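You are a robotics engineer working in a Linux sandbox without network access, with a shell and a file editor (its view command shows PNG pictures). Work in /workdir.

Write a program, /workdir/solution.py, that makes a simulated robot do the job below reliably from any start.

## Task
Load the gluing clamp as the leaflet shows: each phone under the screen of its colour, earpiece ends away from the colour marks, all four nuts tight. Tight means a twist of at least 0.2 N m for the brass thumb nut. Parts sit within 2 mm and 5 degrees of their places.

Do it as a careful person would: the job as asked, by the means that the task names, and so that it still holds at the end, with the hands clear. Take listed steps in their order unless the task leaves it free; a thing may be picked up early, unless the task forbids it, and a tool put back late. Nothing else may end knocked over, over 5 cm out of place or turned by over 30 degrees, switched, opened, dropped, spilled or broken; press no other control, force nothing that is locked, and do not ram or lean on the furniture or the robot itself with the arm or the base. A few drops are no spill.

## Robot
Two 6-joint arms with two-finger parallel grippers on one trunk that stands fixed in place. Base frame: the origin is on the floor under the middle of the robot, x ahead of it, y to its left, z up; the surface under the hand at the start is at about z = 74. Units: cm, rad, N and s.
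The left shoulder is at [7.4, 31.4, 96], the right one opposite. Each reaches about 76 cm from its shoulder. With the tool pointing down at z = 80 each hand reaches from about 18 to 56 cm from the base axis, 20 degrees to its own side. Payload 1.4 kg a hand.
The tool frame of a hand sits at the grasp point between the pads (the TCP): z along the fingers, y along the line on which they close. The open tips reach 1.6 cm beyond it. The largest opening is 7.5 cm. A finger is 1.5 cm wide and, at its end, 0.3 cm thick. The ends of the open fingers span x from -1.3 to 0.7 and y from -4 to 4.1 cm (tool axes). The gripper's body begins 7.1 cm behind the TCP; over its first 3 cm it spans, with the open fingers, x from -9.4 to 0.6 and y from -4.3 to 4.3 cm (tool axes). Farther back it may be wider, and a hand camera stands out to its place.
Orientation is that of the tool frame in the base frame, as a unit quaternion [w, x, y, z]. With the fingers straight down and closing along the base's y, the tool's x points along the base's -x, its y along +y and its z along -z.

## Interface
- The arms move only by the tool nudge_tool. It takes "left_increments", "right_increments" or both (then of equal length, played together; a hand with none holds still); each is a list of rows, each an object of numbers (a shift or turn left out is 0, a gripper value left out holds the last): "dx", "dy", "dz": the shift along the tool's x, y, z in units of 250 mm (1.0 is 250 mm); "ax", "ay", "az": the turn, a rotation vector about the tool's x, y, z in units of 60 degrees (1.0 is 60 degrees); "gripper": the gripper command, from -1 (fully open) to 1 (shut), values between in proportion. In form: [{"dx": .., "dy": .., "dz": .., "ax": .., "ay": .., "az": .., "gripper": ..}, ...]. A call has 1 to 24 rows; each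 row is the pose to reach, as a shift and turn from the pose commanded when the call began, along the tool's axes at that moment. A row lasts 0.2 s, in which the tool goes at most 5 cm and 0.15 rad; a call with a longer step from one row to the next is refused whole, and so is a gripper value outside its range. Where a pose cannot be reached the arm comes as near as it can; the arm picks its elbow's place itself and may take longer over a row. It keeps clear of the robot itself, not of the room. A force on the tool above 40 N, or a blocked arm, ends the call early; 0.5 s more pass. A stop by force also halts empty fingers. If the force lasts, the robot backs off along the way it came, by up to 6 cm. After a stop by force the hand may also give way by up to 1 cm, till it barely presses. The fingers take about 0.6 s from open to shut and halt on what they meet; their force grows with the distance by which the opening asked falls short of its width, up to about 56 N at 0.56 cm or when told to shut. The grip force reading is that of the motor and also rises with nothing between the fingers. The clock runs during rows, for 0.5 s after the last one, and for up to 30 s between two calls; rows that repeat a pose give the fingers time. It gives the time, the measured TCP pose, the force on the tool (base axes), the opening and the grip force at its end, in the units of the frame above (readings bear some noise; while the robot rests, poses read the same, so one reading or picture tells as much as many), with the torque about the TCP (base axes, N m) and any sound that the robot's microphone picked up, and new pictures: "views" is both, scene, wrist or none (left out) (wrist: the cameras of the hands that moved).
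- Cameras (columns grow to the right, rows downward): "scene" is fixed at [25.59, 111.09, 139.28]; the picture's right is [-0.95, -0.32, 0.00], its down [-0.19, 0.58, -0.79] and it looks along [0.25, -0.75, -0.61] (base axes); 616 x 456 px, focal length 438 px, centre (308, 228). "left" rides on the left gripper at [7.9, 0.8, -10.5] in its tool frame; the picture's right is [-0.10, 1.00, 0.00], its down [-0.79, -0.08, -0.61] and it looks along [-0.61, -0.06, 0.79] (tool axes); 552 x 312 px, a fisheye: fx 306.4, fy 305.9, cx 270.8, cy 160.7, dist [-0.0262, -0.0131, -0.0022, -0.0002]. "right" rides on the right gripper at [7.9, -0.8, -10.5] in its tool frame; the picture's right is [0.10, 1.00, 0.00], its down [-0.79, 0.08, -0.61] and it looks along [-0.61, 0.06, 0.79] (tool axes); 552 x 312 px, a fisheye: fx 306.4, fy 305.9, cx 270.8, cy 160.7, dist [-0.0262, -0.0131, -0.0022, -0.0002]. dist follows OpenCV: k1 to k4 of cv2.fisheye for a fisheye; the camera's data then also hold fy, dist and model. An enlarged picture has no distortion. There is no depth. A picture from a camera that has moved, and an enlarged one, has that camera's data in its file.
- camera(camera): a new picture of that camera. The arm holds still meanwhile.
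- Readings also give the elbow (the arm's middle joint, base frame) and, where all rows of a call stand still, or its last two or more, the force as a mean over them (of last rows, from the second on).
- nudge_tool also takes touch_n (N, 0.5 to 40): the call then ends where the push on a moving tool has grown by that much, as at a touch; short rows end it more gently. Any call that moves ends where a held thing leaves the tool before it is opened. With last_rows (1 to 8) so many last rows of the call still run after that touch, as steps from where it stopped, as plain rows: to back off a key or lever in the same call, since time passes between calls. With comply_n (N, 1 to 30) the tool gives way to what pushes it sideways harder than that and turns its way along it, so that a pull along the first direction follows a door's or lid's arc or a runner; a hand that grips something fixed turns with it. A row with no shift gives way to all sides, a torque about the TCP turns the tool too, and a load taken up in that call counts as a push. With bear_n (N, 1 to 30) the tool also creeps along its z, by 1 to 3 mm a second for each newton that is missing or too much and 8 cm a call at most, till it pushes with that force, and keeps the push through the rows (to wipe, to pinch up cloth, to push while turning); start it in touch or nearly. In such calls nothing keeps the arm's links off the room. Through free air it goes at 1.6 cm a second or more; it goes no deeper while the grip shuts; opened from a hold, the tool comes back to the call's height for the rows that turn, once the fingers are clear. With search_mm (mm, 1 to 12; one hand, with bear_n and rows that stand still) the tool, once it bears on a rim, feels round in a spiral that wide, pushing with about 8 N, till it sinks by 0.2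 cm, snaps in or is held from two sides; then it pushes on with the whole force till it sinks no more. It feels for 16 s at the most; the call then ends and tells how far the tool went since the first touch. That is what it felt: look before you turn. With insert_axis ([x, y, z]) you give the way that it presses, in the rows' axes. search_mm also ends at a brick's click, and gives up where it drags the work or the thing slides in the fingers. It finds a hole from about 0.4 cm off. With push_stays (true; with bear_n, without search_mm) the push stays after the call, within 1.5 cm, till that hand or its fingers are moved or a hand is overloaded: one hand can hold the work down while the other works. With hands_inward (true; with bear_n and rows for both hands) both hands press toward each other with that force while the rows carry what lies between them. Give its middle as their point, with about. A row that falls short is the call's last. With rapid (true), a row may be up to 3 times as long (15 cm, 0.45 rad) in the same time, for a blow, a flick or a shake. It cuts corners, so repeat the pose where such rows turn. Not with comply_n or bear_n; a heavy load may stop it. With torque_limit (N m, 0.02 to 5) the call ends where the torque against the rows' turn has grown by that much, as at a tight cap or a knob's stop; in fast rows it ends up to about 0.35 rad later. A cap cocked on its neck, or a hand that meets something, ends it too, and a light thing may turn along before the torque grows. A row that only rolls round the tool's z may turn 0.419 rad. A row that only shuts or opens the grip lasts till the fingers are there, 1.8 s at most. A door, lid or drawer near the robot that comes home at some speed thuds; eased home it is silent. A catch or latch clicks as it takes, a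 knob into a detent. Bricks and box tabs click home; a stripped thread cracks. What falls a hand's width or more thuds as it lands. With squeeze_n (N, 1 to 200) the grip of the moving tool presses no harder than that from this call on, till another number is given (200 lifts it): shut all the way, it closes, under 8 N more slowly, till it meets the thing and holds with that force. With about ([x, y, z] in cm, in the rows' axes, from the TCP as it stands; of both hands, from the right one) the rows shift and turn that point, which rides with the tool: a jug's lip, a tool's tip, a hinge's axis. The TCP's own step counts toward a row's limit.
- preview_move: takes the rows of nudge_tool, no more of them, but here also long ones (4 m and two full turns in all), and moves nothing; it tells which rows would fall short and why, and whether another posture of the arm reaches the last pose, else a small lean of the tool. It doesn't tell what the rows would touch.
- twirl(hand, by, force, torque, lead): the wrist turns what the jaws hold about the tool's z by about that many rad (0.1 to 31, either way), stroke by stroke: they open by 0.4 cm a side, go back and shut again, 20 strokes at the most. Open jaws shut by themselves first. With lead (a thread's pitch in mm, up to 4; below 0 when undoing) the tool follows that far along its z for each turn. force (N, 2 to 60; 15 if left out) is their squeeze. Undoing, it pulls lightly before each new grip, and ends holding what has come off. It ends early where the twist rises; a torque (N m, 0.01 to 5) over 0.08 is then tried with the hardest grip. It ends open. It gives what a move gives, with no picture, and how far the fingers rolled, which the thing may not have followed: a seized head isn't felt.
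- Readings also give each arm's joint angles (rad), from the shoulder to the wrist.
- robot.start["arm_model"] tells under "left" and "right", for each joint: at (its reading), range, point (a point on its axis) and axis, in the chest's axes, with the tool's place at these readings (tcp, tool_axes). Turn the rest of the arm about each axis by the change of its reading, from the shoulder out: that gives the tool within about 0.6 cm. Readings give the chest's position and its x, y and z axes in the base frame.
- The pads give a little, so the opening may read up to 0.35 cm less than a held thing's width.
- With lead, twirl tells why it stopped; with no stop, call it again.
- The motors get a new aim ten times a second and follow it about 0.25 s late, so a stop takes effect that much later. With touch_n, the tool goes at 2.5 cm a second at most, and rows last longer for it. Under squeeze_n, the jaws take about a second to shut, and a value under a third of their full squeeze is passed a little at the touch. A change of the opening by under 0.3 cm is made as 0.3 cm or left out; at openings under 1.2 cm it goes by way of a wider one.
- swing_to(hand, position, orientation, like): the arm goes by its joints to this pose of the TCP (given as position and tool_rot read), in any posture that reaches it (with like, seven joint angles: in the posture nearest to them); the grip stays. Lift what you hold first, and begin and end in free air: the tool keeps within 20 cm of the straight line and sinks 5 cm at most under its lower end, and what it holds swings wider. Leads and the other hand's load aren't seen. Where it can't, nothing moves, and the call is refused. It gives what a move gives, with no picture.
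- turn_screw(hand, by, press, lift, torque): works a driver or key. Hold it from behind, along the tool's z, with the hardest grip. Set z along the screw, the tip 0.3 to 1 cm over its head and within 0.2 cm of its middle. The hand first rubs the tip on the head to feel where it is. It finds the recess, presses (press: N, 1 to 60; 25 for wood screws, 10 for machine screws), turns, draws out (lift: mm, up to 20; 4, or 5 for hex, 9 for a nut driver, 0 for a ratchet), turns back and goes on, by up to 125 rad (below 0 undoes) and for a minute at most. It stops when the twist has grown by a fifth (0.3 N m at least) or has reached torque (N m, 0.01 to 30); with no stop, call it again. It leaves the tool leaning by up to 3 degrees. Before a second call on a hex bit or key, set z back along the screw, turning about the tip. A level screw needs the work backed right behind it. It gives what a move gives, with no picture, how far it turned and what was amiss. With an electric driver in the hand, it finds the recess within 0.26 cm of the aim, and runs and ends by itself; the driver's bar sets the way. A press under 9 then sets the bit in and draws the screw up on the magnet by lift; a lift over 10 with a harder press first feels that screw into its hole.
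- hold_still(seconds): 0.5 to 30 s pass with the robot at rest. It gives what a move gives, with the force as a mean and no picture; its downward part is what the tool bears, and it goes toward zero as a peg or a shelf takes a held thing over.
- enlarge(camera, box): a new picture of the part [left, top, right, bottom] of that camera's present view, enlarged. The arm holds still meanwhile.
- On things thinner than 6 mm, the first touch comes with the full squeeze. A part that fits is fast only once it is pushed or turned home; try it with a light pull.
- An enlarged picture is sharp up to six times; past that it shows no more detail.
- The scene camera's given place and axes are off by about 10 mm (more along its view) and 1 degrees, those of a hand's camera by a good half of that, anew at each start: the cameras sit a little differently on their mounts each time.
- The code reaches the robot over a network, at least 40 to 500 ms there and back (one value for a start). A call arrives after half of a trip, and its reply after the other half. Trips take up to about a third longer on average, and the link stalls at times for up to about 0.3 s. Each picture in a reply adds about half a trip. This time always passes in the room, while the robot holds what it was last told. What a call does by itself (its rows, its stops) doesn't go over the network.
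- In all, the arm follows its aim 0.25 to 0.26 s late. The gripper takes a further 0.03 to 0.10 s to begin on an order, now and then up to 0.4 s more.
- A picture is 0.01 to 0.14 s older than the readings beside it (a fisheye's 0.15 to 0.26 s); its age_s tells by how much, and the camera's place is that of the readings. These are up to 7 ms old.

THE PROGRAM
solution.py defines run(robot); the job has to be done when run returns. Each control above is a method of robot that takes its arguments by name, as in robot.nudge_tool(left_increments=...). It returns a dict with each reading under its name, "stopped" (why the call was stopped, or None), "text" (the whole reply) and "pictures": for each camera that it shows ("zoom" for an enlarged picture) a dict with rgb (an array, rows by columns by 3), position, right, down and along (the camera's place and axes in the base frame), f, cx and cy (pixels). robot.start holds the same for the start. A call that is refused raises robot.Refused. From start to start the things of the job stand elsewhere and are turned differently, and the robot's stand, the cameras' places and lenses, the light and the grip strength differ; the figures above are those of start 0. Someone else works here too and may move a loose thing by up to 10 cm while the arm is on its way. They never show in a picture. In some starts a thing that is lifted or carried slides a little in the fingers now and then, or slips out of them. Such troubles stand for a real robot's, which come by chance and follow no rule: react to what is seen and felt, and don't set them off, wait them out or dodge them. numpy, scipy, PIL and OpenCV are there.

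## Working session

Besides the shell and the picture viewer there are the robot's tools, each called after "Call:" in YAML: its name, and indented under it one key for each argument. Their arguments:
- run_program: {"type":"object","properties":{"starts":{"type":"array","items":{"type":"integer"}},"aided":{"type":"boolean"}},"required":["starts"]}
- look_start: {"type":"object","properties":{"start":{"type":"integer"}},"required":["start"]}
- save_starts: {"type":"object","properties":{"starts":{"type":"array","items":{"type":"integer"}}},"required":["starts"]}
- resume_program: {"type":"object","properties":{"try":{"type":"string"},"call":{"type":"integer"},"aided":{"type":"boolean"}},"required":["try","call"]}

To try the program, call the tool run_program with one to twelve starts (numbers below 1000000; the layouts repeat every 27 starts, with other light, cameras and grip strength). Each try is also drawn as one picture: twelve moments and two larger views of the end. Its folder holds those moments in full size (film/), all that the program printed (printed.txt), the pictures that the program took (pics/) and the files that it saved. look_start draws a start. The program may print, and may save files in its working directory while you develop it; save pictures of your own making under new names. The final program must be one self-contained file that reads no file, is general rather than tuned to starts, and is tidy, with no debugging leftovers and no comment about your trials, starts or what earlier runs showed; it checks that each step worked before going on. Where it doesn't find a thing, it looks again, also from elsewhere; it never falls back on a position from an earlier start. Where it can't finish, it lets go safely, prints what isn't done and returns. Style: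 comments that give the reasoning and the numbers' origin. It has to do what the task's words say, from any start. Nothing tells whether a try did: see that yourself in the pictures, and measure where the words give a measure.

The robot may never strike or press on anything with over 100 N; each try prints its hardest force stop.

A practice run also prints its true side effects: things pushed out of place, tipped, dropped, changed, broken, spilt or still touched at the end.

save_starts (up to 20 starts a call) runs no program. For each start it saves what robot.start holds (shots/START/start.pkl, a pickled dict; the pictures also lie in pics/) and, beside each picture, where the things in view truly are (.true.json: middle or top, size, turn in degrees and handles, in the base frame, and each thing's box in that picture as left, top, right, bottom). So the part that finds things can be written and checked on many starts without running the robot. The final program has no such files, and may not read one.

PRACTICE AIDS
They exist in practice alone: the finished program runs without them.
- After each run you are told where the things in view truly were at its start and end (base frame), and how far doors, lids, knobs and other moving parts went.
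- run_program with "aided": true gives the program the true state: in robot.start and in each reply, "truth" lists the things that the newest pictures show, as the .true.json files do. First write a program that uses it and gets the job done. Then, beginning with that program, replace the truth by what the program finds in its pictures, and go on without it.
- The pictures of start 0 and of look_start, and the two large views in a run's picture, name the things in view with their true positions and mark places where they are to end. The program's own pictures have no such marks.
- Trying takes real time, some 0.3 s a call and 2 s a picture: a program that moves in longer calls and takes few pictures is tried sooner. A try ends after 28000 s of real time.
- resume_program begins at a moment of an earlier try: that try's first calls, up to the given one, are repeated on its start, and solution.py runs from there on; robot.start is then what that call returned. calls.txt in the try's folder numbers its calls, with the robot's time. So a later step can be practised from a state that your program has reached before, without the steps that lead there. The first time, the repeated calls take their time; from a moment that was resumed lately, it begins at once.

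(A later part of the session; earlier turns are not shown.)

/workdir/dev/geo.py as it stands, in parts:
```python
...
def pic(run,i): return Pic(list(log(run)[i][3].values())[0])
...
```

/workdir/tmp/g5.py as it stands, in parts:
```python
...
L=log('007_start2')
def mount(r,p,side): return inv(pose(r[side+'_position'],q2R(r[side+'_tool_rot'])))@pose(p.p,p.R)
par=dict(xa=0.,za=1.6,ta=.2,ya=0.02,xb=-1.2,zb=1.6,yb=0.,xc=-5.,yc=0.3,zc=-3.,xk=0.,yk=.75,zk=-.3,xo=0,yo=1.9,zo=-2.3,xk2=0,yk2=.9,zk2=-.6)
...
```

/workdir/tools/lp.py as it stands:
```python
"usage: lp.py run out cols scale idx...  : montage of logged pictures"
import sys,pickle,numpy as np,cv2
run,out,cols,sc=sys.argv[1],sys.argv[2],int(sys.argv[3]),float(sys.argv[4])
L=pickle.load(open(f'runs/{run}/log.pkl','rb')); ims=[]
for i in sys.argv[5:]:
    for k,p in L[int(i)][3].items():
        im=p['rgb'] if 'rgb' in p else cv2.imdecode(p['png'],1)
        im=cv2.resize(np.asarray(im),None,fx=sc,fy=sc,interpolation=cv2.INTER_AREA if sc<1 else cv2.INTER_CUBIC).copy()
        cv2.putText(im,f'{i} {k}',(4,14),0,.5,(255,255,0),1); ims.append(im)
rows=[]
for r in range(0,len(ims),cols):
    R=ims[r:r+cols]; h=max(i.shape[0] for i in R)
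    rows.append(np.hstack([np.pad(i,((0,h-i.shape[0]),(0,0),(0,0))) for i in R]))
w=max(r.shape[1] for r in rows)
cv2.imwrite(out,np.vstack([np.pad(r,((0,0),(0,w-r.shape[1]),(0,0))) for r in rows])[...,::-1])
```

View /workdir/tmp/a.png

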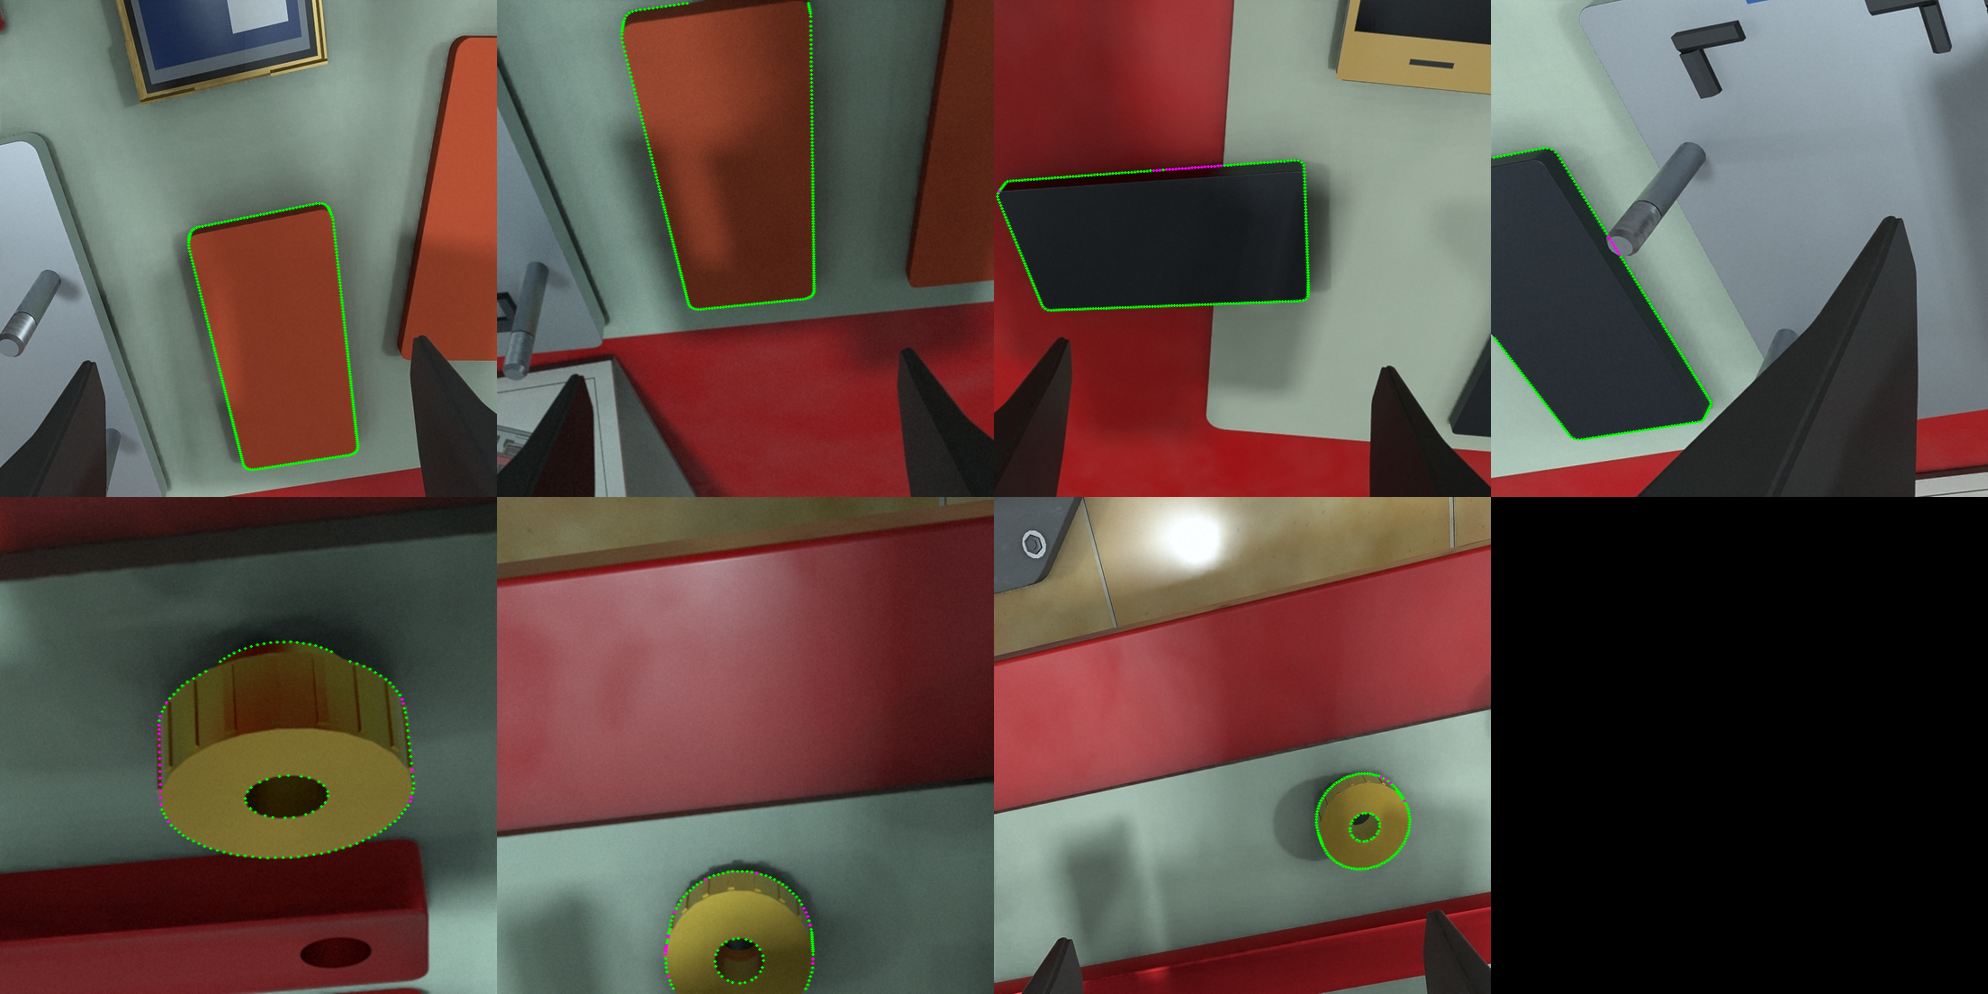

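```bash
mkdir -p /workdir/src && cd /workdir
cat > src/10_geom.py <<'EOF'
import cv2
import numpy as np
from scipy.optimize import least_squares
from scipy.spatial import ConvexHull
from scipy.spatial.transform import Rotation

DEG = np.pi / 180
UP = np.array([0.0, 0.0, 1.0])


# ---------------------------------------------------------------- geometry

def rot(vector):
    return cv2.Rodrigues(np.array(vector, float))[0]


def rotvec(R):
    return Rotation.from_matrix(R).as_rotvec()


def pose(p=(0, 0, 0), R=np.eye(3)):
    T = np.eye(4)
    T[:3, :3], T[:3, 3] = R, p
    return T


def shift(x=0.0, y=0.0, z=0.0):
    return pose((x, y, z))


def turn(x=0.0, y=0.0, z=0.0):
    return pose(R=rot((x, y, z)))


def flat(x, y, z, yaw=0.0):
    return pose((x, y, z), rot((0, 0, yaw)))


def inv(T):
    return pose(-T[:3, :3].T @ T[:3, 3], T[:3, :3].T)


def apply(T, points):
    return np.asarray(points, float) @ T[:3, :3].T + T[:3, 3]


def gap(A, B):
    """Shift and rotation vector that take pose A to pose B, in the axes both are given in."""
    return np.r_[B[:3, 3] - A[:3, 3], rotvec(B[:3, :3] @ A[:3, :3].T)]


def moved(T, d):
    return pose(T[:3, 3] + d[:3], rot(d[3:]) @ T[:3, :3])


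def heading(T):
    return np.arctan2(T[1, 0], T[0, 0])


def slope(T):
    return np.arccos(np.clip(T[2, 2], -1, 1))


def wrap(angle, period=2 * np.pi):
    return (angle + period / 2) % period - period / 2


def norm(v):
    return np.linalg.norm(v, axis=-1)


def unit(v):
    return v / np.maximum(norm(v), 1e-12)[..., None]


def ramp(x, zero, one):
    return np.clip((x - zero) / (one - zero), 0, 1)


def grid(u0, u1, v0, v1, step):
    """Cell centres that fill a rectangle."""
    u, v = [np.linspace(a, b, 2 * max(1, round(abs(b - a) / step)) + 1)[1::2] for a, b in ((u0, u1), (v0, v1))]
    return np.stack(np.meshgrid(u, v), -1).reshape(-1, 2)


def frame(a, b, width, step):
    """Points in a band of that width outside the rectangle of half sides a and b."""
    sides = [grid(-a, a, b, b + width, step), grid(a, a + width, -b, b, step)]
    return np.vstack(sides + [-s for s in sides])


def circle(radius, n=24, centre=(0, 0)):
    t = np.arange(n) * 2 * np.pi / n
    return radius * np.c_[np.cos(t), np.sin(t)] + centre


def prism(outline, z0, z1):
    return [(u, v, z) for u, v in outline for z in (z0, z1)]


CORNERS = [(su, sv) for su in (-1, 1) for sv in (-1, 1)]


def rounded(a, b, r=0.0):
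    arc = np.linspace(0, np.pi / 2, 4 if r else 1)
    return [(su * (a - r + r * np.cos(t)), sv * (b - r + r * np.sin(t))) for su, sv in CORNERS for t in arc]


class Solid:
    """A convex body: it has an outline, and it hides what lies behind it."""

    def __init__(self, vertices, tint=None):
        self.vertices, self.tint = np.array(vertices, float), tint
        hull = ConvexHull(self.vertices)
        self.faces = hull.equations
        self.planes = np.unique(self.faces.round(6), axis=0)
        self.edges = np.array([(tri[k - 1], tri[k - 2], f, other[k])
                               for f, (tri, other) in enumerate(zip(hull.simplices, hull.neighbors))
                               for k in range(3)
                               if other[k] > f and self.faces[f, :3] @ self.faces[other[k], :3] < 1 - 1e-6])

    def outline(self, eye):
        """Ends and outward directions of the edges between faces turned to and from the eye."""
        front = self.faces[:, :3] @ eye + self.faces[:, 3] > 0
        a, b, f, g = self.edges[front[self.edges[:, 2]] != front[self.edges[:, 3]]].T
        return self.vertices[a], self.vertices[b], self.faces[f, :3] + self.faces[g, :3]

    def hides(self, eye, points, margin, far=1.0):
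        """Whether the sight lines to the points, up to `far` times their length, pass through."""
        start = self.planes[:, :3] @ eye + self.planes[:, 3] - margin
        rate = (points - eye) @ self.planes[:, :3].T
        t = -start / np.where(np.abs(rate) < 1e-9, 1e-9, rate)
        return np.where(rate < 0, t, 0).max(1).clip(0) < np.minimum(np.where(rate < 0, 99, t).min(1), far)

    def clearance(self, points):
        """A lower bound of each point's distance; below 0 inside."""
        return (points @ self.planes[:, :3].T + self.planes[:, 3]).max(1)
EOF
cat > src/20_shapes.py <<'EOF'


# ---------------------------------------------------------------- the parts

class Shape:
    """What a thing looks like. Its origin is the middle of its top face, u runs along it, w up."""

    def __init__(self, kind, half, thick, period=2 * np.pi):
        self.kind, self.half, self.thick, self.period = kind, np.array(half), thick, period
        self.solids, self.lines, self.patches = [], [], []

    def solid(self, vertices, tint=None):
        self.solids.append(Solid(vertices, tint))

    def line(self, a, b, outward, tint):
        """A printed edge, with more of the tint on its inner side."""
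        self.lines.append((np.array(a, float), np.array(b, float), np.array(outward, float), tint))

    def rectangle(self, u0, u1, v0, v1, tint, trim=0.1, w=0.02):
        for u, out in ((u0, -1), (u1, 1)):
            self.line((u, v0 + trim, w), (u, v1 - trim, w), (out, 0, 0), tint)
        for v, out in ((v0, -1), (v1, 1)):
            self.line((u0 + trim, v, w), (u1 - trim, v, w), (0, out, 0), tint)

    def ring(self, centre, radius, tint, w=0.0):
        for d in circle(1, 12):
            middle, side = np.r_[centre + radius * d, w], 0.24 * radius * np.array([-d[1], d[0], 0])
            self.line(middle - side, middle + side, (*d, 0), tint)

    def patch(self, colour, weight, points):
        """Points that show the colour class, or with a weight below 0 do not."""
        self.patches.append((colour, weight, np.c_[points, np.zeros(len(points))]))

    def edge_points(self, eye, step):
        """Points along the edges that the eye sees, with direction, outward direction and tint."""
        edges = [(*line, -1) for line in self.lines]
        for i, solid in enumerate(self.solids):
            if solid.tint:
                edges += [(*edge, solid.tint, i) for edge in zip(*solid.outline(eye))]
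        a, b, out, tint, owner = map(np.array, zip(*edges))
        count = np.floor(norm(b - a) / step + 0.7).astype(int)
        e = np.repeat(np.arange(len(a)), count)
        t = (np.arange(len(e)) - np.repeat(np.cumsum(count) - count, count) + 0.5) / count[e]
        points, keep = a[e] + t[:, None] * (b - a)[e], np.ones(len(e), bool)
        # An outline in front of another solid of the same thing has no contrast, so it goes too.
        far = np.where(owner[e] < 0, 0.985, 9.0)
        for i, solid in enumerate(self.solids):
            keep &= ~solid.hides(eye, points, 0.02, far) | (owner[e] == i)
        e = e[keep]
        return points[keep], unit(b - a)[e], out[e], tint[e]


# All sizes below are in cm and were measured in enlarged pictures of the parts.
COLOURS = ('white', 'gold', 'blue')
PHONE_HALF = {'white': (5.8, 2.8), 'gold': (6.2, 2.95), 'blue': (6.6, 3.1)}
NEST_V = {'white': 8.4, 'gold': 0.0, 'blue': -8.4}
STUD_U, STUD_V, STUD_TOP = 3.6, 13.3, 5.1
RIM_TINT = {'white': 'light', 'gold': 'gold', 'blue': 'blue'}


def own_colour(shape, colour, points, weight):
    for other in ('gold', 'blue'):
        shape.patch(other, weight if other == colour else -weight / 2, points)


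def make_phone(colour):
    """u points to the earpiece end, which has the large board with the white chip."""
    a, b = PHONE_HALF[colour]
    shape = Shape('phone', (a, b), 0.8)
    shape.solid(prism(rounded(a, b), -0.8, 0), RIM_TINT[colour])
    lip = [(0, 0), (0.15, 0), (0.08, 0.22), (0, 0.22)]
    for su, sv in CORNERS:
        shape.solid([(su * (a - d), sv * (b - s), z) for d, z in lip for s in (0, 1.73)], RIM_TINT[colour])
        shape.solid([(su * (a - s), sv * (b - d), z) for d, z in lip for s in (0, 1.73)], RIM_TINT[colour])
    # The print scales with the phone: battery, flex strip, large board, small board and chip.
    battery, strip, large, small, chip = np.array([
        (-0.694, 0.387, -0.370, 0.773), (-0.755, 0.425, -0.701, -0.479), (0.464, 0.869, -0.775, 0.774),
        (-0.888, -0.760, -0.739, 0.738), (0.539, 0.795, 0.087, 0.669)]) * (a, a, b, b)
    for box, tint in ((battery, 'dark'), (strip, 'gold'), (large, 'dark'), (small, 'dark'), (chip, 'light')):
        shape.rectangle(*box, tint)
    for inset, tint in ((0.242, 'dark'), (0.436, 'light')):
        shape.rectangle(inset - a, a - inset, inset - b, b - inset, tint, 0.2)
    shape.patch('black', 1.0, grid(*battery, 0.3))
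    shape.patch('black', -0.4, grid(*chip, 0.3))
    shape.patch('black', -0.3, grid(*strip, 0.3))
    shape.patch('black', -0.3, frame(a + 0.2, b + 0.2, 0.5, 0.3))
    shape.patch('gold', 1.0, grid(*strip, 0.3))
    shape.patch('gold', -1.0, grid(*battery, 0.3))
    own_colour(shape, colour, frame(a - 0.2, b - 0.2, 0.16, 0.3), 0.4)
    return shape


def make_screen(colour):
    """u points to the earpiece slot; the other end has the round button."""
    a, b = np.array(PHONE_HALF[colour]) - 0.2
    shape = Shape('screen', (a, b), 0.3)
    shape.solid(prism(rounded(a, b), -0.3, 0), 'any')
    display = (-0.7445 * a, 0.778 * a, -0.899 * b, 0.899 * b)
    shape.rectangle(*display, 'dark')
    shape.rectangle(0.873 * a, 0.899 * a, -0.24 * b, 0.24 * b, 'dark', 0.03)
    shape.ring((-0.879 * a, 0), 0.165 * b, 'dark', 0.02)
    bezel = np.vstack([grid(s * 0.8 * a, s * 0.98 * a, -0.95 * b, 0.95 * b, 0.3) for s in (-1, 1)])
    shape.patch('black', 1.0, grid(*display, 0.3))
    shape.patch('black', -0.7, bezel)
    shape.patch('black', -0.3, frame(a, b, 0.5, 0.3))
    own_colour(shape, colour, bezel, 0.6)
    shape.patch('mat', -0.5, bezel)
    return shape


def make_slab(kind, a, b, thick, corner, colour, tint):
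    shape = Shape(kind, (a, b), thick, np.pi)
    shape.solid(prism(rounded(a, b, corner), -thick, 0), tint)
    shape.patch(colour, 0.5, grid(-a, a, -b, b, 0.3))
    shape.patch(colour, 0.5, frame(a - 0.8, b - 0.8, 0.6, 0.3))
    shape.patch(colour, -1.0, frame(a + 0.3, b + 0.3, 0.7, 0.3))
    return shape


def make_bar():
    shape = make_slab('bar', 14.5, 1.1, 1.0, 0.25, 'red', 'red')
    for end in (-1, 1):
        shape.ring((end * STUD_V, 0), 0.475, 'any')
        shape.patch('red', -0.3, grid(end * 14.9, end * 15.9, -1.1, 1.1, 0.3))
        shape.patch('red', 0.3, grid(end * 11.5, end * 14.3, -0.9, 0.9, 0.3))
    return shape


def make_nut():
    shape = Shape('nut', (1.3, 1.3), 1.4, 0)
    shape.solid(prism(circle(1.3), -0.9, 0), 'brass')
    shape.solid(prism(circle(0.8), -1.4, -0.9))
    shape.ring((0, 0), 0.42, 'any')
    shape.patch('brass', 1.0, np.vstack([circle(r) for r in (0.65, 0.9, 1.15)]))
    shape.patch('brass', -1.0, np.vstack([circle(r) for r in (2.0, 2.3)]))
    return shape


def make_bed():
    """u points away from the colour marks."""
    shape = Shape('bed', (8.25, 14.5), 1.2)
    shape.rectangle(-8.25, 8.25, -14.5, 14.5, 'steel', 0.8, 0)
    stop = [(0, 0), (0.5, 0), (0.5, 0.4), (0.15, 0.4), (0, 0.25)]
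    stops, around = [], []
    for colour, v in NEST_V.items():
        a, b = np.array(PHONE_HALF[colour]) + 0.04
        for su, sv in CORNERS:
            shape.solid([(su * (a + d), v + sv * (b + s), z) for d, z in stop for s in (-1.3, 0.5)], 'dark')
            shape.solid([(su * (a + s), v + sv * (b + d), z) for d, z in stop for s in (-1.3, 0)], 'dark')
            stops += [(su * (a + 0.25), v + sv * (b - s)) for s in (-0.25, 0.2, 0.6, 1.0)]
            stops += [(su * (a - s), v + sv * (b + 0.25)) for s in (0.2, 0.6, 1.0)]
            around += [(su * (a + 0.3), v + sv * (b - 2.0)), (su * (a - 2.1), v + sv * (b + 0.7))]
        shape.rectangle(-8.1, -7.5, v - 1.4, v + 1.4, RIM_TINT[colour], 0.05, 0.005)
        if colour != 'white':
            shape.patch(colour, 0.3, grid(-8.0, -7.6, v - 1.2, v + 1.2, 0.3))
            shape.patch(colour, -0.3, grid(7.6, 8.0, v - 1.2, v + 1.2, 0.3))
    for su, sv in CORNERS:
        centre = (su * STUD_U, sv * STUD_V)
        shape.solid(prism(circle(0.4, 24, centre), 0, STUD_TOP - 0.24)
                    + [(*p, STUD_TOP) for p in circle(0.23, 24, centre)], 'any')
    shape.patch('dim', 1.0, stops)
    shape.patch('dim', -1.0, around)
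    shape.patch('mat', -0.4, frame(7.0, 12.8, 1.0, 0.5))
    shape.patch('mat', 0.4, grid(-10.5, -9.0, -14, 14, 0.5))
    return shape


def make_fingers(opening):
    """Both fingers in the tool frame: bodies that hide and collide, and the outline of the tips."""
    shape = Shape('fingers', (0, 0), 0)
    for side in (-1, 1):
        def at(x, y, z):
            return np.array((x, side * (opening / 2 + y), z))
        near, outer, far = at(0, 0, 1.6), at(0, 0.283, 1.6), at(-1.29, -0.02, 1.45)
        for a, b, out in ((near, outer, (0, 0, 1)), (near, far, (0, -side, 0)),
                          (far, at(-3.9, 0.11, -1.5), (0, -side, 0)), (outer, at(0, 0.6, -0.2), (0, side, 0))):
            shape.line(a + 0.08 * (b - a), b - 0.08 * (b - a), out, 'dark')
    return shape


def finger_bodies(opening):
    tip = [(0, 0, 1.6), (0, 0.3, 1.6), (-1.3, 0, 1.5), (-1.3, 0.3, 1.5)]
    neck = [(0, 0, -0.5), (0, 0.7, -0.5), (-3.1, 0, -0.5), (-3.1, 0.5, -0.5)]
    root = [(0, 0, -7), (0, 3.3, -7), (-8.7, 0, -7), (-8.7, 1.5, -7)]
    bodies = [Solid([(x, side * (opening / 2 + y), z) for x, y, z in part])
              for side in (-1, 1) for part in (tip + neck, neck + root)]
    return bodies + [Solid(prism([(0.6, -9), (0.6, 9), (-9.4, -9), (-9.4, 9)], -12, -6.3))]


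PHONE = {colour: make_phone(colour) for colour in COLOURS}
SCREEN = {colour: make_screen(colour) for colour in COLOURS}
PAD = make_slab('pad', 5.6, 2.6, 0.8, 0.4, 'orange', 'orange')
PLATEN = make_slab('platen', 5.7, 2.75, 0.8, 0.27, 'black', 'dark')
BAR, NUT, BED = make_bar(), make_nut(), make_bed()
EOF
cat > src/30_vision.py <<'EOF'


# ---------------------------------------------------------------- seeing

def luminance(c):
    return c @ np.array([0.3, 0.5, 0.2], np.float32)


# How much of a tint a colour has; an edge of that tint has more of it inside than outside.
TINTS = {
    'dark': lambda c: -luminance(c),
    'light': luminance,
    'blue': lambda c: c[..., 2] - c[..., 0],
    'gold': lambda c: c[..., 0] - c[..., 2],
    'red': lambda c: c[..., 0] - c[..., 1],
    'orange': lambda c: np.minimum(c[..., 0] - c[..., 1], 3 * (c[..., 1] - c[..., 2])),
    'steel': lambda c: 2 * (c[..., 2] - c[..., 1]) + 0.5 * np.minimum(c[..., 1] - c[..., 0], 0),
    'brass': lambda c: np.minimum(c[..., 0], c[..., 1]) * 1.5 - c[..., 2] * 1.2,
}


def mat_colour(pictures):
    """The mat is the greenest of the large, bright, pale areas; it serves as the white balance."""
    c = np.vstack([p.rgb[::3, ::3].reshape(-1, 3) for p in pictures]).astype(float) + 1
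    c = c[(c[:, 1] > 80) & (c.min(1) > 0.65 * c.max(1))]
    green = c[:, 1] / np.sqrt(c[:, 0] * c[:, 2])
    low, high = np.percentile(green, (65, 95))
    return np.median(c[(green >= low) & (green <= high)], axis=0)


def colour_classes(rgb, mat):
    """Soft memberships, 0 to 1, by hue, saturation and brightness beside the mat's."""
    balanced = (rgb * (np.array([0.89, 1.0, 0.89]) / mat)).astype(np.float32)
    hue, sat, value = cv2.split(cv2.cvtColor(balanced, cv2.COLOR_RGB2HSV))

    def hues(low, high, soft=5):
        return ramp(np.abs(wrap(hue - (low + high) / 2, 360)), (high - low + soft) / 2, (high - low - soft) / 2)
    lit = ramp(value, 0.12, 0.22)
    return {
        'black': ramp(value, 0.52, 0.34) * ramp(sat * value, 0.24, 0.14),
        'dim': ramp(value / cv2.blur(value, (21, 21)).clip(0.05), 0.9, 0.65),
        'mat': ramp(balanced[..., 1] / balanced[..., ::2].mean(2).clip(0.01), 1.04, 1.09) * ramp(sat, 0.45, 0.3) * lit,
        'red': hues(-25, 5) * ramp(sat, 0.2, 0.35) * lit,
        'orange': hues(6, 25) * ramp(sat, 0.4, 0.55) * lit,
        'gold': hues(21, 60) * ramp(sat, 0.22, 0.38) * lit,
        'blue': hues(195, 245) * ramp(sat, 0.35, 0.5) * lit,
        'brass': np.maximum(hues(30, 72) * ramp(sat, 0.25, 0.4) * lit, ramp(value, 1.35, 1.5)),
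    }


class Sighting:
    """A fitted pose in the world, with the share and the number of edge points that agree."""

    def __init__(self, T, share=0.0, count=0, colour=0.0):
        self.T, self.share, self.count, self.colour = T, share, count, colour


class Picture:
    """A hand camera's picture. T is the camera's pose; `screen` lists (solid, pose) in the way."""

    def __init__(self, data, T=np.eye(4), mat=None, hand=()):
        self.rgb, self.T, self.mat, self.hand = np.asarray(data['rgb']), T, mat, list(hand)
        self.f = np.array([data['f'], data.get('fy') or data['f']], float)
        self.centre = np.array([data['cx'], data['cy']], float)
        self.lens = np.r_[data['dist'][::-1], 1] if data.get('model') == 'fisheye' else None
        self.smooth = cv2.GaussianBlur(self.rgb.astype(np.float32), (0, 0), 0.7)

    def pixel(self, points):
        X = apply(inv(self.T), points)
        if self.lens is None:
            return X[..., :2] / np.maximum(X[..., 2:], 1e-3) * self.f + self.centre
        r = np.maximum(norm(X[..., :2]), 1e-9)
        angle = np.minimum(np.arctan2(r, X[..., 2]), 1.4)
        return X[..., :2] * (angle * np.polyval(self.lens, angle ** 2) / r)[..., None] * self.f + self.centre

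    def ray(self, pixels):
        d = (pixels - self.centre) / self.f
        if self.lens is not None:
            angle = r = np.maximum(norm(d), 1e-9)
            for _ in range(10):
                angle = r / np.polyval(self.lens, angle ** 2)
            d = d * (np.tan(angle) / r)[..., None]
        return unit(np.c_[d, np.ones(len(d))]) @ self.T[:3, :3].T

    def colours(self, pixels):
        """Pixel i covers i to i + 1 in the cameras' data, hence the half."""
        at = (pixels - 0.5).astype(np.float32)
        return cv2.remap(self.smooth, at[..., 0], at[..., 1], cv2.INTER_CUBIC, borderMode=cv2.BORDER_REPLICATE)

    def shows(self, points, others=()):
        pixels = self.pixel(points)
        seen = (pixels > 3).all(1) & (pixels < np.array(self.rgb.shape[1::-1]) - 4).all(1)
        for bodies, margin in ((self.hand, 0.15), (others, 0.06)):
            for solid, T in bodies:
                back = inv(T)
                seen[seen] = ~solid.hides(apply(back, self.T[:3, 3]), apply(back, points[seen]), margin, 0.99)
        return seen

    def edges(self, shape, T, reach, others):
        """For each model edge point, the sight line to the best edge within `reach` rad across it."""
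        eye = self.T[:3, 3]
        step = np.clip(min(6 * norm(T[:3, 3] - eye) / self.f[0], 0.1 * shape.half[0] or 0.08), 0.08, 0.3)
        points, along, out, tint = shape.edge_points(apply(inv(T), eye), step)
        seen = self.shows(apply(T, points), others)
        if seen.sum() < 8:
            return None
        points, along, out, tint = points[seen], along[seen], out[seen], tint[seen]
        X, d = apply(T, points), along @ T[:3, :3].T
        across = unit(np.cross(X - eye, d))
        across *= np.sign((across * (out @ T[:3, :3].T)).sum(1))[:, None]
        at = self.pixel(X)
        tangent = unit(self.pixel(X + 1e-3 * d) - at)
        normal = tangent[:, ::-1] * (-1, 1)
        gain = ((self.pixel(X + 1e-4 * norm(X - eye)[:, None] * across) - at) * normal).sum(1) / 1e-4
        normal *= np.sign(gain)[:, None]
        width = np.clip(reach * np.median(np.abs(gain)), 2, 45)
        offsets = np.arange(-int(width) - 3, int(width) + 4.0)
        profile = np.mean([self.colours((at + s * tangent)[:, None] + offsets[:, None] * normal[:, None])
                           for s in (-1.2, 0, 1.2)], axis=0)
        change = norm(profile[:, 2:] - profile[:, :-2])
        contrast = change.copy()
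        for name in set(tint) - {'any'}:
            amount = TINTS[name](profile[tint == name])
            contrast[tint == name] = amount[:, :-2] - amount[:, 2:]
        contrast, middle, offsets = contrast[:, 1:-1], change[:, 1:-1], offsets[2:-2]
        # An edge is a peak of colour change with the right sense, above the grain of 4 grey levels.
        peak = (middle >= change[:, :-2]) & (middle > change[:, 2:]) & (contrast > np.maximum(4, 0.2 * middle))
        merit = peak * np.sqrt(np.abs(contrast)) * np.exp(-0.5 * (offsets / width) ** 2)
        i, j = np.arange(len(at)), merit.argmax(1)
        a, b, c = change[i, j], change[i, j + 1], change[i, j + 2]
        offset = offsets[j] + np.clip(0.5 * (a - c) / np.minimum(a - 2 * b + c, -1e-6), -0.5, 0.5)
        weight = (merit[i, j] > 0) * np.clip(contrast[i, j] / 15, 0, 1)
        return points, along, self.ray(at + offset[:, None] * normal), np.abs(gain), weight

    def colour_score(self, shape, T, others):
        """Agreement of the visible patches with their colour classes, from -1 to 1."""
        total = weights = 1e-9
        for colour, weight, points in shape.patches:
            points = apply(T, points)
            seen = self.shows(points, others)
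            if seen.any() and colour != 'dim':
                member = colour_classes(self.colours(self.pixel(points[seen])[None]), self.mat)[colour]
                total += weight * seen.mean() * (2 * member.mean() - 1)
                weights += abs(weight) * seen.mean()
        return total / weights

    def candidates(self, shape, plane, radius, most, others=(), yaws=None):
        """Poses in a plane where the shape's colour patches match best, best first."""
        cell, size = 0.3, norm(shape.half) + 1.7
        k, n = int(size / cell) + 1, int((radius + size) / cell) + 1
        axis = np.arange(-n, n + 1) * cell
        points = apply(plane, np.stack(np.meshgrid(axis, axis, 0), -1).reshape(-1, 3))
        seen = self.shows(points, others).reshape(len(axis), -1)
        classes = colour_classes(self.colours(self.pixel(points).reshape(len(axis), -1, 2)), self.mat)
        maps = {colour: ((2 * classes[colour] - 1) * seen).astype(np.float32) for colour, _, _ in shape.patches}
        if yaws is None:
            # Steps that move the far corner by about 0.6 cm.
            yaws = np.linspace(0, shape.period, int(shape.period * size / 0.7) + 1, endpoint=False)
        scores = np.zeros((len(yaws), 2 * (n - k) + 1, 2 * (n - k) + 1), np.float32)
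        for score, yaw in zip(scores, yaws):
            kernels = {colour: np.zeros((2 * k + 1, 2 * k + 1), np.float32) for colour in maps}
            for colour, weight, spots in shape.patches:
                column, row = (np.round(apply(turn(z=yaw), spots)[:, :2] / cell).astype(int) + k).T
                np.add.at(kernels[colour], (row, column), weight / len(spots))
            for colour in maps:
                score += cv2.matchTemplate(maps[colour], kernels[colour], cv2.TM_CCORR)
        best, which = scores.max(0) / sum(abs(w) for _, w, _ in shape.patches), scores.argmax(0)
        found = []
        while len(found) < most and best.max() > 0.3:
            row, column = map(int, np.unravel_index(best.argmax(), best.shape))
            found.append(plane @ flat(axis[column + k], axis[row + k], 0, yaws[which[row, column]]))
            cv2.circle(best, (column, row), int(min(2.5, 1.6 * shape.half.min()) / cell), -1, -1)
        return found


def fit(pictures, shape, T, reach=0.6, trust=(1.0, 0.1), others=()):
    """Moves the pose T till the shape's edges lie on those in the pictures.

    `reach` is how far off they may be at first, in cm; `trust` the guess's spread in cm and rad.
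    """
    guess, prior = T, np.diag(np.repeat(trust, 3) ** -2.0)
    angle = reach / norm(T[:3, 3] - pictures[0].T[:3, 3])
    while True:
        found = [(p, p.edges(shape, T, angle, others)) for p in pictures]
        found = [(np.tile(p.T[:3, 3], (len(e[0]), 1)), *e) for p, e in found if e]
        if not found:
            return Sighting(guess)
        eye, points, along, rays, gain, weight = map(np.concatenate, zip(*found))
        for i in range(6):
            X = apply(T, points)
            normal = unit(np.cross(rays, along @ T[:3, :3].T)) * (gain / norm(X - eye))[:, None]
            error = (normal * (X - eye)).sum(1)
            J = np.c_[normal, np.cross(X - T[:3, 3], normal)]
            # Points that disagree lose their say as the limit, in pixels, shrinks.
            limit = np.maximum(0.6 * 0.7 ** i * angle * gain, 0.6)
            w = weight / (1 + (error / limit) ** 2) ** 2 / (2 * limit) ** 2
            T = moved(T, -np.linalg.solve(J.T @ (J * w[:, None]) + prior, J.T @ (w * error) + prior @ gap(guess, T)))
        if angle < 0.005:
            good = (weight > 0) & (np.abs(error) < np.maximum(1.0, 0.025 * gain / norm(X - eye)))
            return Sighting(T, good.mean(), good.sum())
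        angle /= 2
EOF
cat > dev/common.py <<'EOF'
import pickle,time,json,glob,sys
for f in sorted(glob.glob('/workdir/src/[1-9]*.py')): exec(compile(open(f).read(),f,'exec'))
np.set_printoptions(suppress=True,precision=3,linewidth=200)
def q2T(p,q): return pose(p,Rotation.from_quat([*q[1:],q[0]]).as_matrix())
def camT(d): return pose(d['position'],Rotation.from_matrix(np.array([d['right'],d['down'],d['along']],float).T).as_matrix())
def overlay(pic,items,scale=2,others=()):
    im=cv2.resize(pic.rgb,None,fx=scale,fy=scale,interpolation=cv2.INTER_CUBIC)
    for shape,T,*lab in items:
        e=pic.edges(shape,T,.004,others)
        if e is None: continue
        P,al,rays,g,w=e; uv=pic.pixel(apply(T,P)); q=pic.pixel(pic.T[:3,3]+rays*10)
        for a,b,ww in zip(uv,q,w):
            cv2.circle(im,tuple(int(v) for v in (a*scale-.5)*16),12,(0,255,0) if ww>0 and norm(a-b)<1.2 else (255,0,255),-1,cv2.LINE_AA,4)
        if lab: cv2.putText(im,lab[0],tuple(int(v) for v in pic.pixel(T[:3,3])*scale-[25,0]),0,.45,(255,255,0),1,cv2.LINE_AA)
    return im
def sheet(ims,cols,out='/workdir/tmp/a.png'):
    rows=[]
    for r in range(0,len(ims),cols):
        R=ims[r:r+cols]; h=max(i.shape[0] for i in R); rows.append(np.hstack([np.pad(i,((0,h-i.shape[0]),(0,0),(0,0))) for i in R]))
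    w=max(r.shape[1] for r in rows); cv2.imwrite(out,np.vstack([np.pad(r,((0,0),(0,w-r.shape[1]),(0,0))) for r in rows])[...,::-1])
EOF
cat > tmp/v1.py <<'EOF'
exec(open('dev/common.py').read())
F=make_fingers(7.49); ims=[]; out={'left':[],'right':[]}; mounts={}
for s in range(14):
    st=pickle.load(open(f'shots/{s}/start.pkl','rb'))
    for side in out:
        d=st['pictures'][side]; Tt=q2T(st[side+'_position'],st[side+'_tool_rot']); M=inv(Tt)@camT(d)
        p=Picture(d,M); t=time.time()
        f=max((fit([p],F,shift(x,y),.4,(.5,.015)) for x in (-.4,0,.4) for y in (-.4,0,.4)),key=lambda f:f.share)
        M2=inv(f.T)@M; print(s,side,'%.2f'%f.share,f.count,M2[:3,3],rotvec(f.T[:3,:3])/DEG,mat_colour([p]),'%.2f'%(time.time()-t)); mounts[s,side]=M2
        if f.share>.7: out[side].append(M2[:3,3])
        ims.append(overlay(p,[(F,f.T)])[200:440,300:780])
for k,v in out.items(): print(k,np.mean(v,0),np.std(v,0))
sheet(ims,4); pickle.dump(mounts,open('tmp/mounts.pkl','wb'))
EOF
python3 tmp/v1.py
```

```text
0 left 0.85 133 [  7.721   0.44  -10.701] [-0.342 -0.109  0.355] [144. 157. 137.] 0.07
0 right 0.80 125 [  7.279  -1.119 -10.543] [ 0.311  0.001 -0.38 ] [184. 204. 179.] 0.07
1 left 0.99 154 [  7.185   0.55  -10.739] [ 0.215  0.316 -0.034] [163. 184. 166.] 0.07
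1 right 0.78 122 [  8.124  -1.501 -10.718] [ 0.122 -0.244 -0.41 ] [150. 171. 154.] 0.07
2 left 0.92 144 [  7.953   0.685 -10.548] [-0.27  -0.091  0.165] [139. 139. 105.] 0.07
2 right 0.93 145 [  7.957  -0.76  -10.785] [-0.083  0.331  0.362] [149. 163. 145.] 0.07
3 left 0.94 146 [  7.774   1.073 -10.781] [-0.165  0.033 -0.078] [149. 166. 144.] 0.07
3 right 1.00 156 [  7.026   0.094 -10.096] [ 0.142 -0.053 -0.149] [169. 163. 121.] 0.07
4 left 1.00 156 [ 6.893  0.772 -9.754] [ 0.398 -0.154 -0.678] [158. 151. 118.] 0.07
4 right 0.86 134 [  6.574  -1.07  -10.339] [-0.304  0.002  0.162] [168. 183. 164.] 0.07
5 left 0.99 155 [  7.928   0.488 -11.147] [-0.258  0.194  0.423] [188. 205. 179.] 0.07
5 right 0.99 154 [  8.07   -0.864 -11.063] [ 0.262 -0.07  -0.042] [177. 192. 168.] 0.07
6 left 0.99 154 [  8.087   0.533 -11.216] [ 0.08   0.089 -0.28 ] [188. 199. 179.] 0.07
6 right 0.77 120 [  7.061  -1.109 -10.037] [-0.276 -0.066  0.015] [161. 167. 138.] 0.07
7 left 0.98 153 [  8.154   0.503 -10.839] [ 0.253 -0.157  0.173] [175. 185. 175.] 0.07
7 right 0.83 129 [  7.463   0.145 -10.684] [-0.137  0.4    0.477] [168. 180. 170.] 0.07
8 left 0.96 150 [  6.557   0.93  -10.016] [-0.097  0.173  0.308] [146. 173. 169.] 0.07
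8 right 1.00 156 [ 7.095 -1.251 -9.932] [-0.5   -0.086  0.213] [141. 133.  99.] 0.07
9 left 1.00 156 [  8.112   0.092 -11.061] [-0.194  0.08  -0.033] [197. 212. 190.] 0.07
9 right 0.77 120 [ 7.461 -0.776 -9.964] [-0.127  0.144  0.17 ] [185. 193. 174.] 0.07
10 left 0.96 150 [ 6.756  0.406 -9.37 ] [ 0.212  0.105 -0.141] [172. 193. 181.] 0.07
10 right 0.57 89 [  7.162  -0.68  -10.496] [-0.188  0.088  0.056] [178. 192. 163.] 0.07
11 left 0.95 148 [  7.147   0.531 -10.859] [-0.132  0.236  0.43 ] [167. 190. 179.] 0.07
11 right 0.93 145 [  7.184  -1.399 -10.306] [ 0.561  0.01  -0.607] [151. 162. 133.] 0.07
12 left 0.94 147 [  7.983   0.839 -10.138] [ 0.047 -0.016  0.118] [155. 144. 108.] 0.07
12 right 0.76 118 [  8.463  -0.238 -10.859] [ 0.125 -0.023  0.114] [156. 154. 119.] 0.07
13 left 0.82 128 [  7.581   0.978 -10.634] [-0.171  0.127 -0.044] [174. 184. 165.] 0.07
13 right 0.92 144 [  7.93   -0.45  -10.234] [ 0.434 -0.088 -0.379] [170. 187. 169.] 0.07
left [  7.559   0.63  -10.557] [0.527 0.255 0.524]
right [  7.514  -0.792 -10.428] [0.528 0.516 0.358]
```

```bash
cd /workdir; python3 - <<'EOF'
s=open('src/30_vision.py').read()
s=s.replace("green = c[:, 1] / np.sqrt(c[:, 0] * c[:, 2])","green = c[:, 1] / c[:, ::2].max(1)")
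s=s.replace("np.percentile(green, (65, 95))","np.percentile(green, (70, 95))")
open('src/30_vision.py','w').write(s)
s=open('src/20_shapes.py').read()
s=s.replace("return np.array((x, side * (opening / 2 + y), z))","return np.array((FACE + x, side * (opening / 2 + y), z))")
s=s.replace("Solid([(x, side * (opening / 2 + y), z) for x, y, z in part])","Solid([(FACE + x, side * (opening / 2 + y), z) for x, y, z in part])")
s=s.replace("RIM_TINT = {","FACE = 0.35  # tool x of the fingers' side that faces the camera; the tip ends 1.3 behind it\nRIM_TINT = {")
open('src/20_shapes.py','w').write(s)
EOF
python3 tmp/v1.py | tail -2
cat > tmp/v2.py <<'EOF'
exec(open('dev/common.py').read())
mounts=pickle.load(open('tmp/mounts.pkl','rb')); ims=[]; FB=finger_bodies(7.49)
S=[('bed',BED,75.6)]+[('p'+c[0],PHONE[c],75.2) for c in COLOURS]+[('s'+c[0],SCREEN[c],75.6) for c in COLOURS]+[('pad',PAD,75.2),('plat',PLATEN,75.2),('bar',BAR,75.4),('nut',NUT,75.8)]
for s in map(int,sys.argv[1:]):
    st=pickle.load(open(f'shots/{s}/start.pkl','rb'))
    for side in ('left','right'):
        d=st['pictures'][side]; Tt=q2T(st[side+'_position'],st[side+'_tool_rot'])
        p=Picture(d,Tt@mounts[s,side],hand=[(b,Tt) for b in FB]); p.mat=mat_colour([p]); items=[]; t=time.time(); txt=[]
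        for n,sh,z in S:
            for T in p.candidates(sh,shift(45,Tt[1,3],z),30,5):
                f=fit([p],sh,T,.6,(2,.08)); c=p.colour_score(sh,f.T,())
                if f.share>.45 and c>.3: items.append((sh,f.T,'%s %d %d'%(n,f.share*100,c*100)))
        print(s,side,p.mat,'%.1f s'%(time.time()-t),[i[2] for i in items]); ims.append(overlay(p,items,1.75))
sheet(ims,2)
EOF
python3 tmp/v2.py 0 1 2 4
```

```text
left [  7.909   0.63  -10.558] [0.526 0.256 0.525]
right [  7.864  -0.794 -10.427] [0.527 0.517 0.358]
0 left [147. 168. 156.] 3.5 s ['pg 61 90', 'pb 55 90', 'pb 51 78', 'sw 50 76', 'sw 51 55', 'sb 59 33', 'pad 98 92', 'pad 99 85', 'pad 56 72', 'pad 56 53', 'pad 98 98', 'plat 86 48', 'plat 51 60', 'plat 62 34', 'plat 70 40', 'bar 95 92', 'bar 96 86', 'bar 78 57', 'bar 77 54', 'nut 100 100', 'nut 87 100', 'nut 92 90']
0 right [189. 214. 190.] 3.4 s ['sw 55 67', 'sw 87 98', 'sg 75 91', 'sg 71 46', 'sg 57 36', 'sg 85 61', 'sb 85 98', 'plat 100 89', 'plat 100 91', 'plat 91 75', 'plat 55 65', 'plat 70 70', 'bar 46 53', 'bar 78 67', 'bar 74 55', 'bar 50 61', 'bar 70 50', 'nut 87 100', 'nut 97 98', 'nut 46 43']
1 left [165. 186. 168.] 3.3 s ['bed 86 97', 'pw 54 88', 'pg 64 84', 'pb 55 74', 'sw 88 97', 'sw 70 74', 'sw 51 52', 'sg 70 40', 'sg 72 45', 'sb 85 92', 'sb 48 41', 'sb 51 34', 'pad 86 95', 'pad 50 64', 'pad 52 61', 'plat 86 63', 'plat 55 41', 'plat 100 98', 'plat 88 48', 'bar 98 98', 'bar 98 97', 'bar 81 66', 'bar 83 65', 'bar 92 51']
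1 right [159. 182. 166.] 3.2 s ['bed 81 81', 'sw 85 95', 'sw 51 71', 'sw 50 61', 'sw 82 77', 'sg 83 94', 'sg 69 59', 'sg 86 49', 'sg 46 39', 'sb 97 93', 'sb 77 45', 'plat 100 94', 'plat 88 92', 'plat 100 90', 'plat 95 71', 'plat 58 65', 'bar 79 79', 'bar 81 80', 'bar 85 80', 'bar 85 81', 'bar 68 72', 'nut 84 100', 'nut 65 88']
2 left [147. 177. 166.] 3.2 s ['pw 45 94', 'pw 52 98', 'pg 56 87', 'pg 45 81', 'sw 55 54', 'sw 48 44', 'pad 100 93', 'pad 100 92', 'pad 57 71', 'pad 56 66', 'pad 67 69', 'plat 52 47', 'bar 96 79', 'bar 96 77', 'bar 97 81', 'bar 77 54', 'bar 91 33', 'nut 77 100', 'nut 89 95', 'nut 84 99']
2 right [152. 168. 152.] 3.2 s ['bed 89 82', 'sw 87 97', 'sw 55 74', 'sw 47 64', 'sw 49 67', 'sg 81 93', 'sg 70 43', 'sg 87 61', 'sg 45 37', 'sg 46 36', 'sb 81 95', 'sb 50 30', 'sb 46 32', 'plat 100 91', 'plat 100 91', 'plat 54 64', 'plat 86 66', 'plat 75 68', 'bar 97 90', 'bar 89 96', 'bar 78 72', 'bar 80 74', 'bar 78 59', 'nut 63 99', 'nut 83 93']
4 left [196. 224. 219.] 3.2 s ['pw 50 95', 'pw 66 97', 'pw 51 87', 'pg 64 86', 'pg 46 77', 'pg 55 80', 'pb 69 91', 'sw 57 51', 'sg 49 45', 'sg 45 60', 'sb 68 30', 'pad 94 91', 'pad 96 92', 'pad 56 69', 'pad 55 70', 'pad 100 84', 'plat 81 48', 'plat 55 41', 'plat 60 65', 'plat 63 39', 'bar 97 82', 'bar 95 80', 'bar 97 83', 'nut 90 88', 'nut 83 97', 'nut 71 100']
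4 right [183.  207.5 198. ] 3.1 s ['sw 84 96', 'sw 56 78', 'sw 50 63', 'sg 74 87', 'sg 69 44', 'sg 84 61', 'sb 84 96', 'plat 94 91', 'plat 100 90', 'plat 77 66', 'plat 66 67', 'plat 59 52', 'bar 86 96', 'bar 96 90', 'bar 96 91', 'bar 95 96', 'bar 80 72', 'nut 83 99', 'nut 81 98', 'nut 81 88']
```

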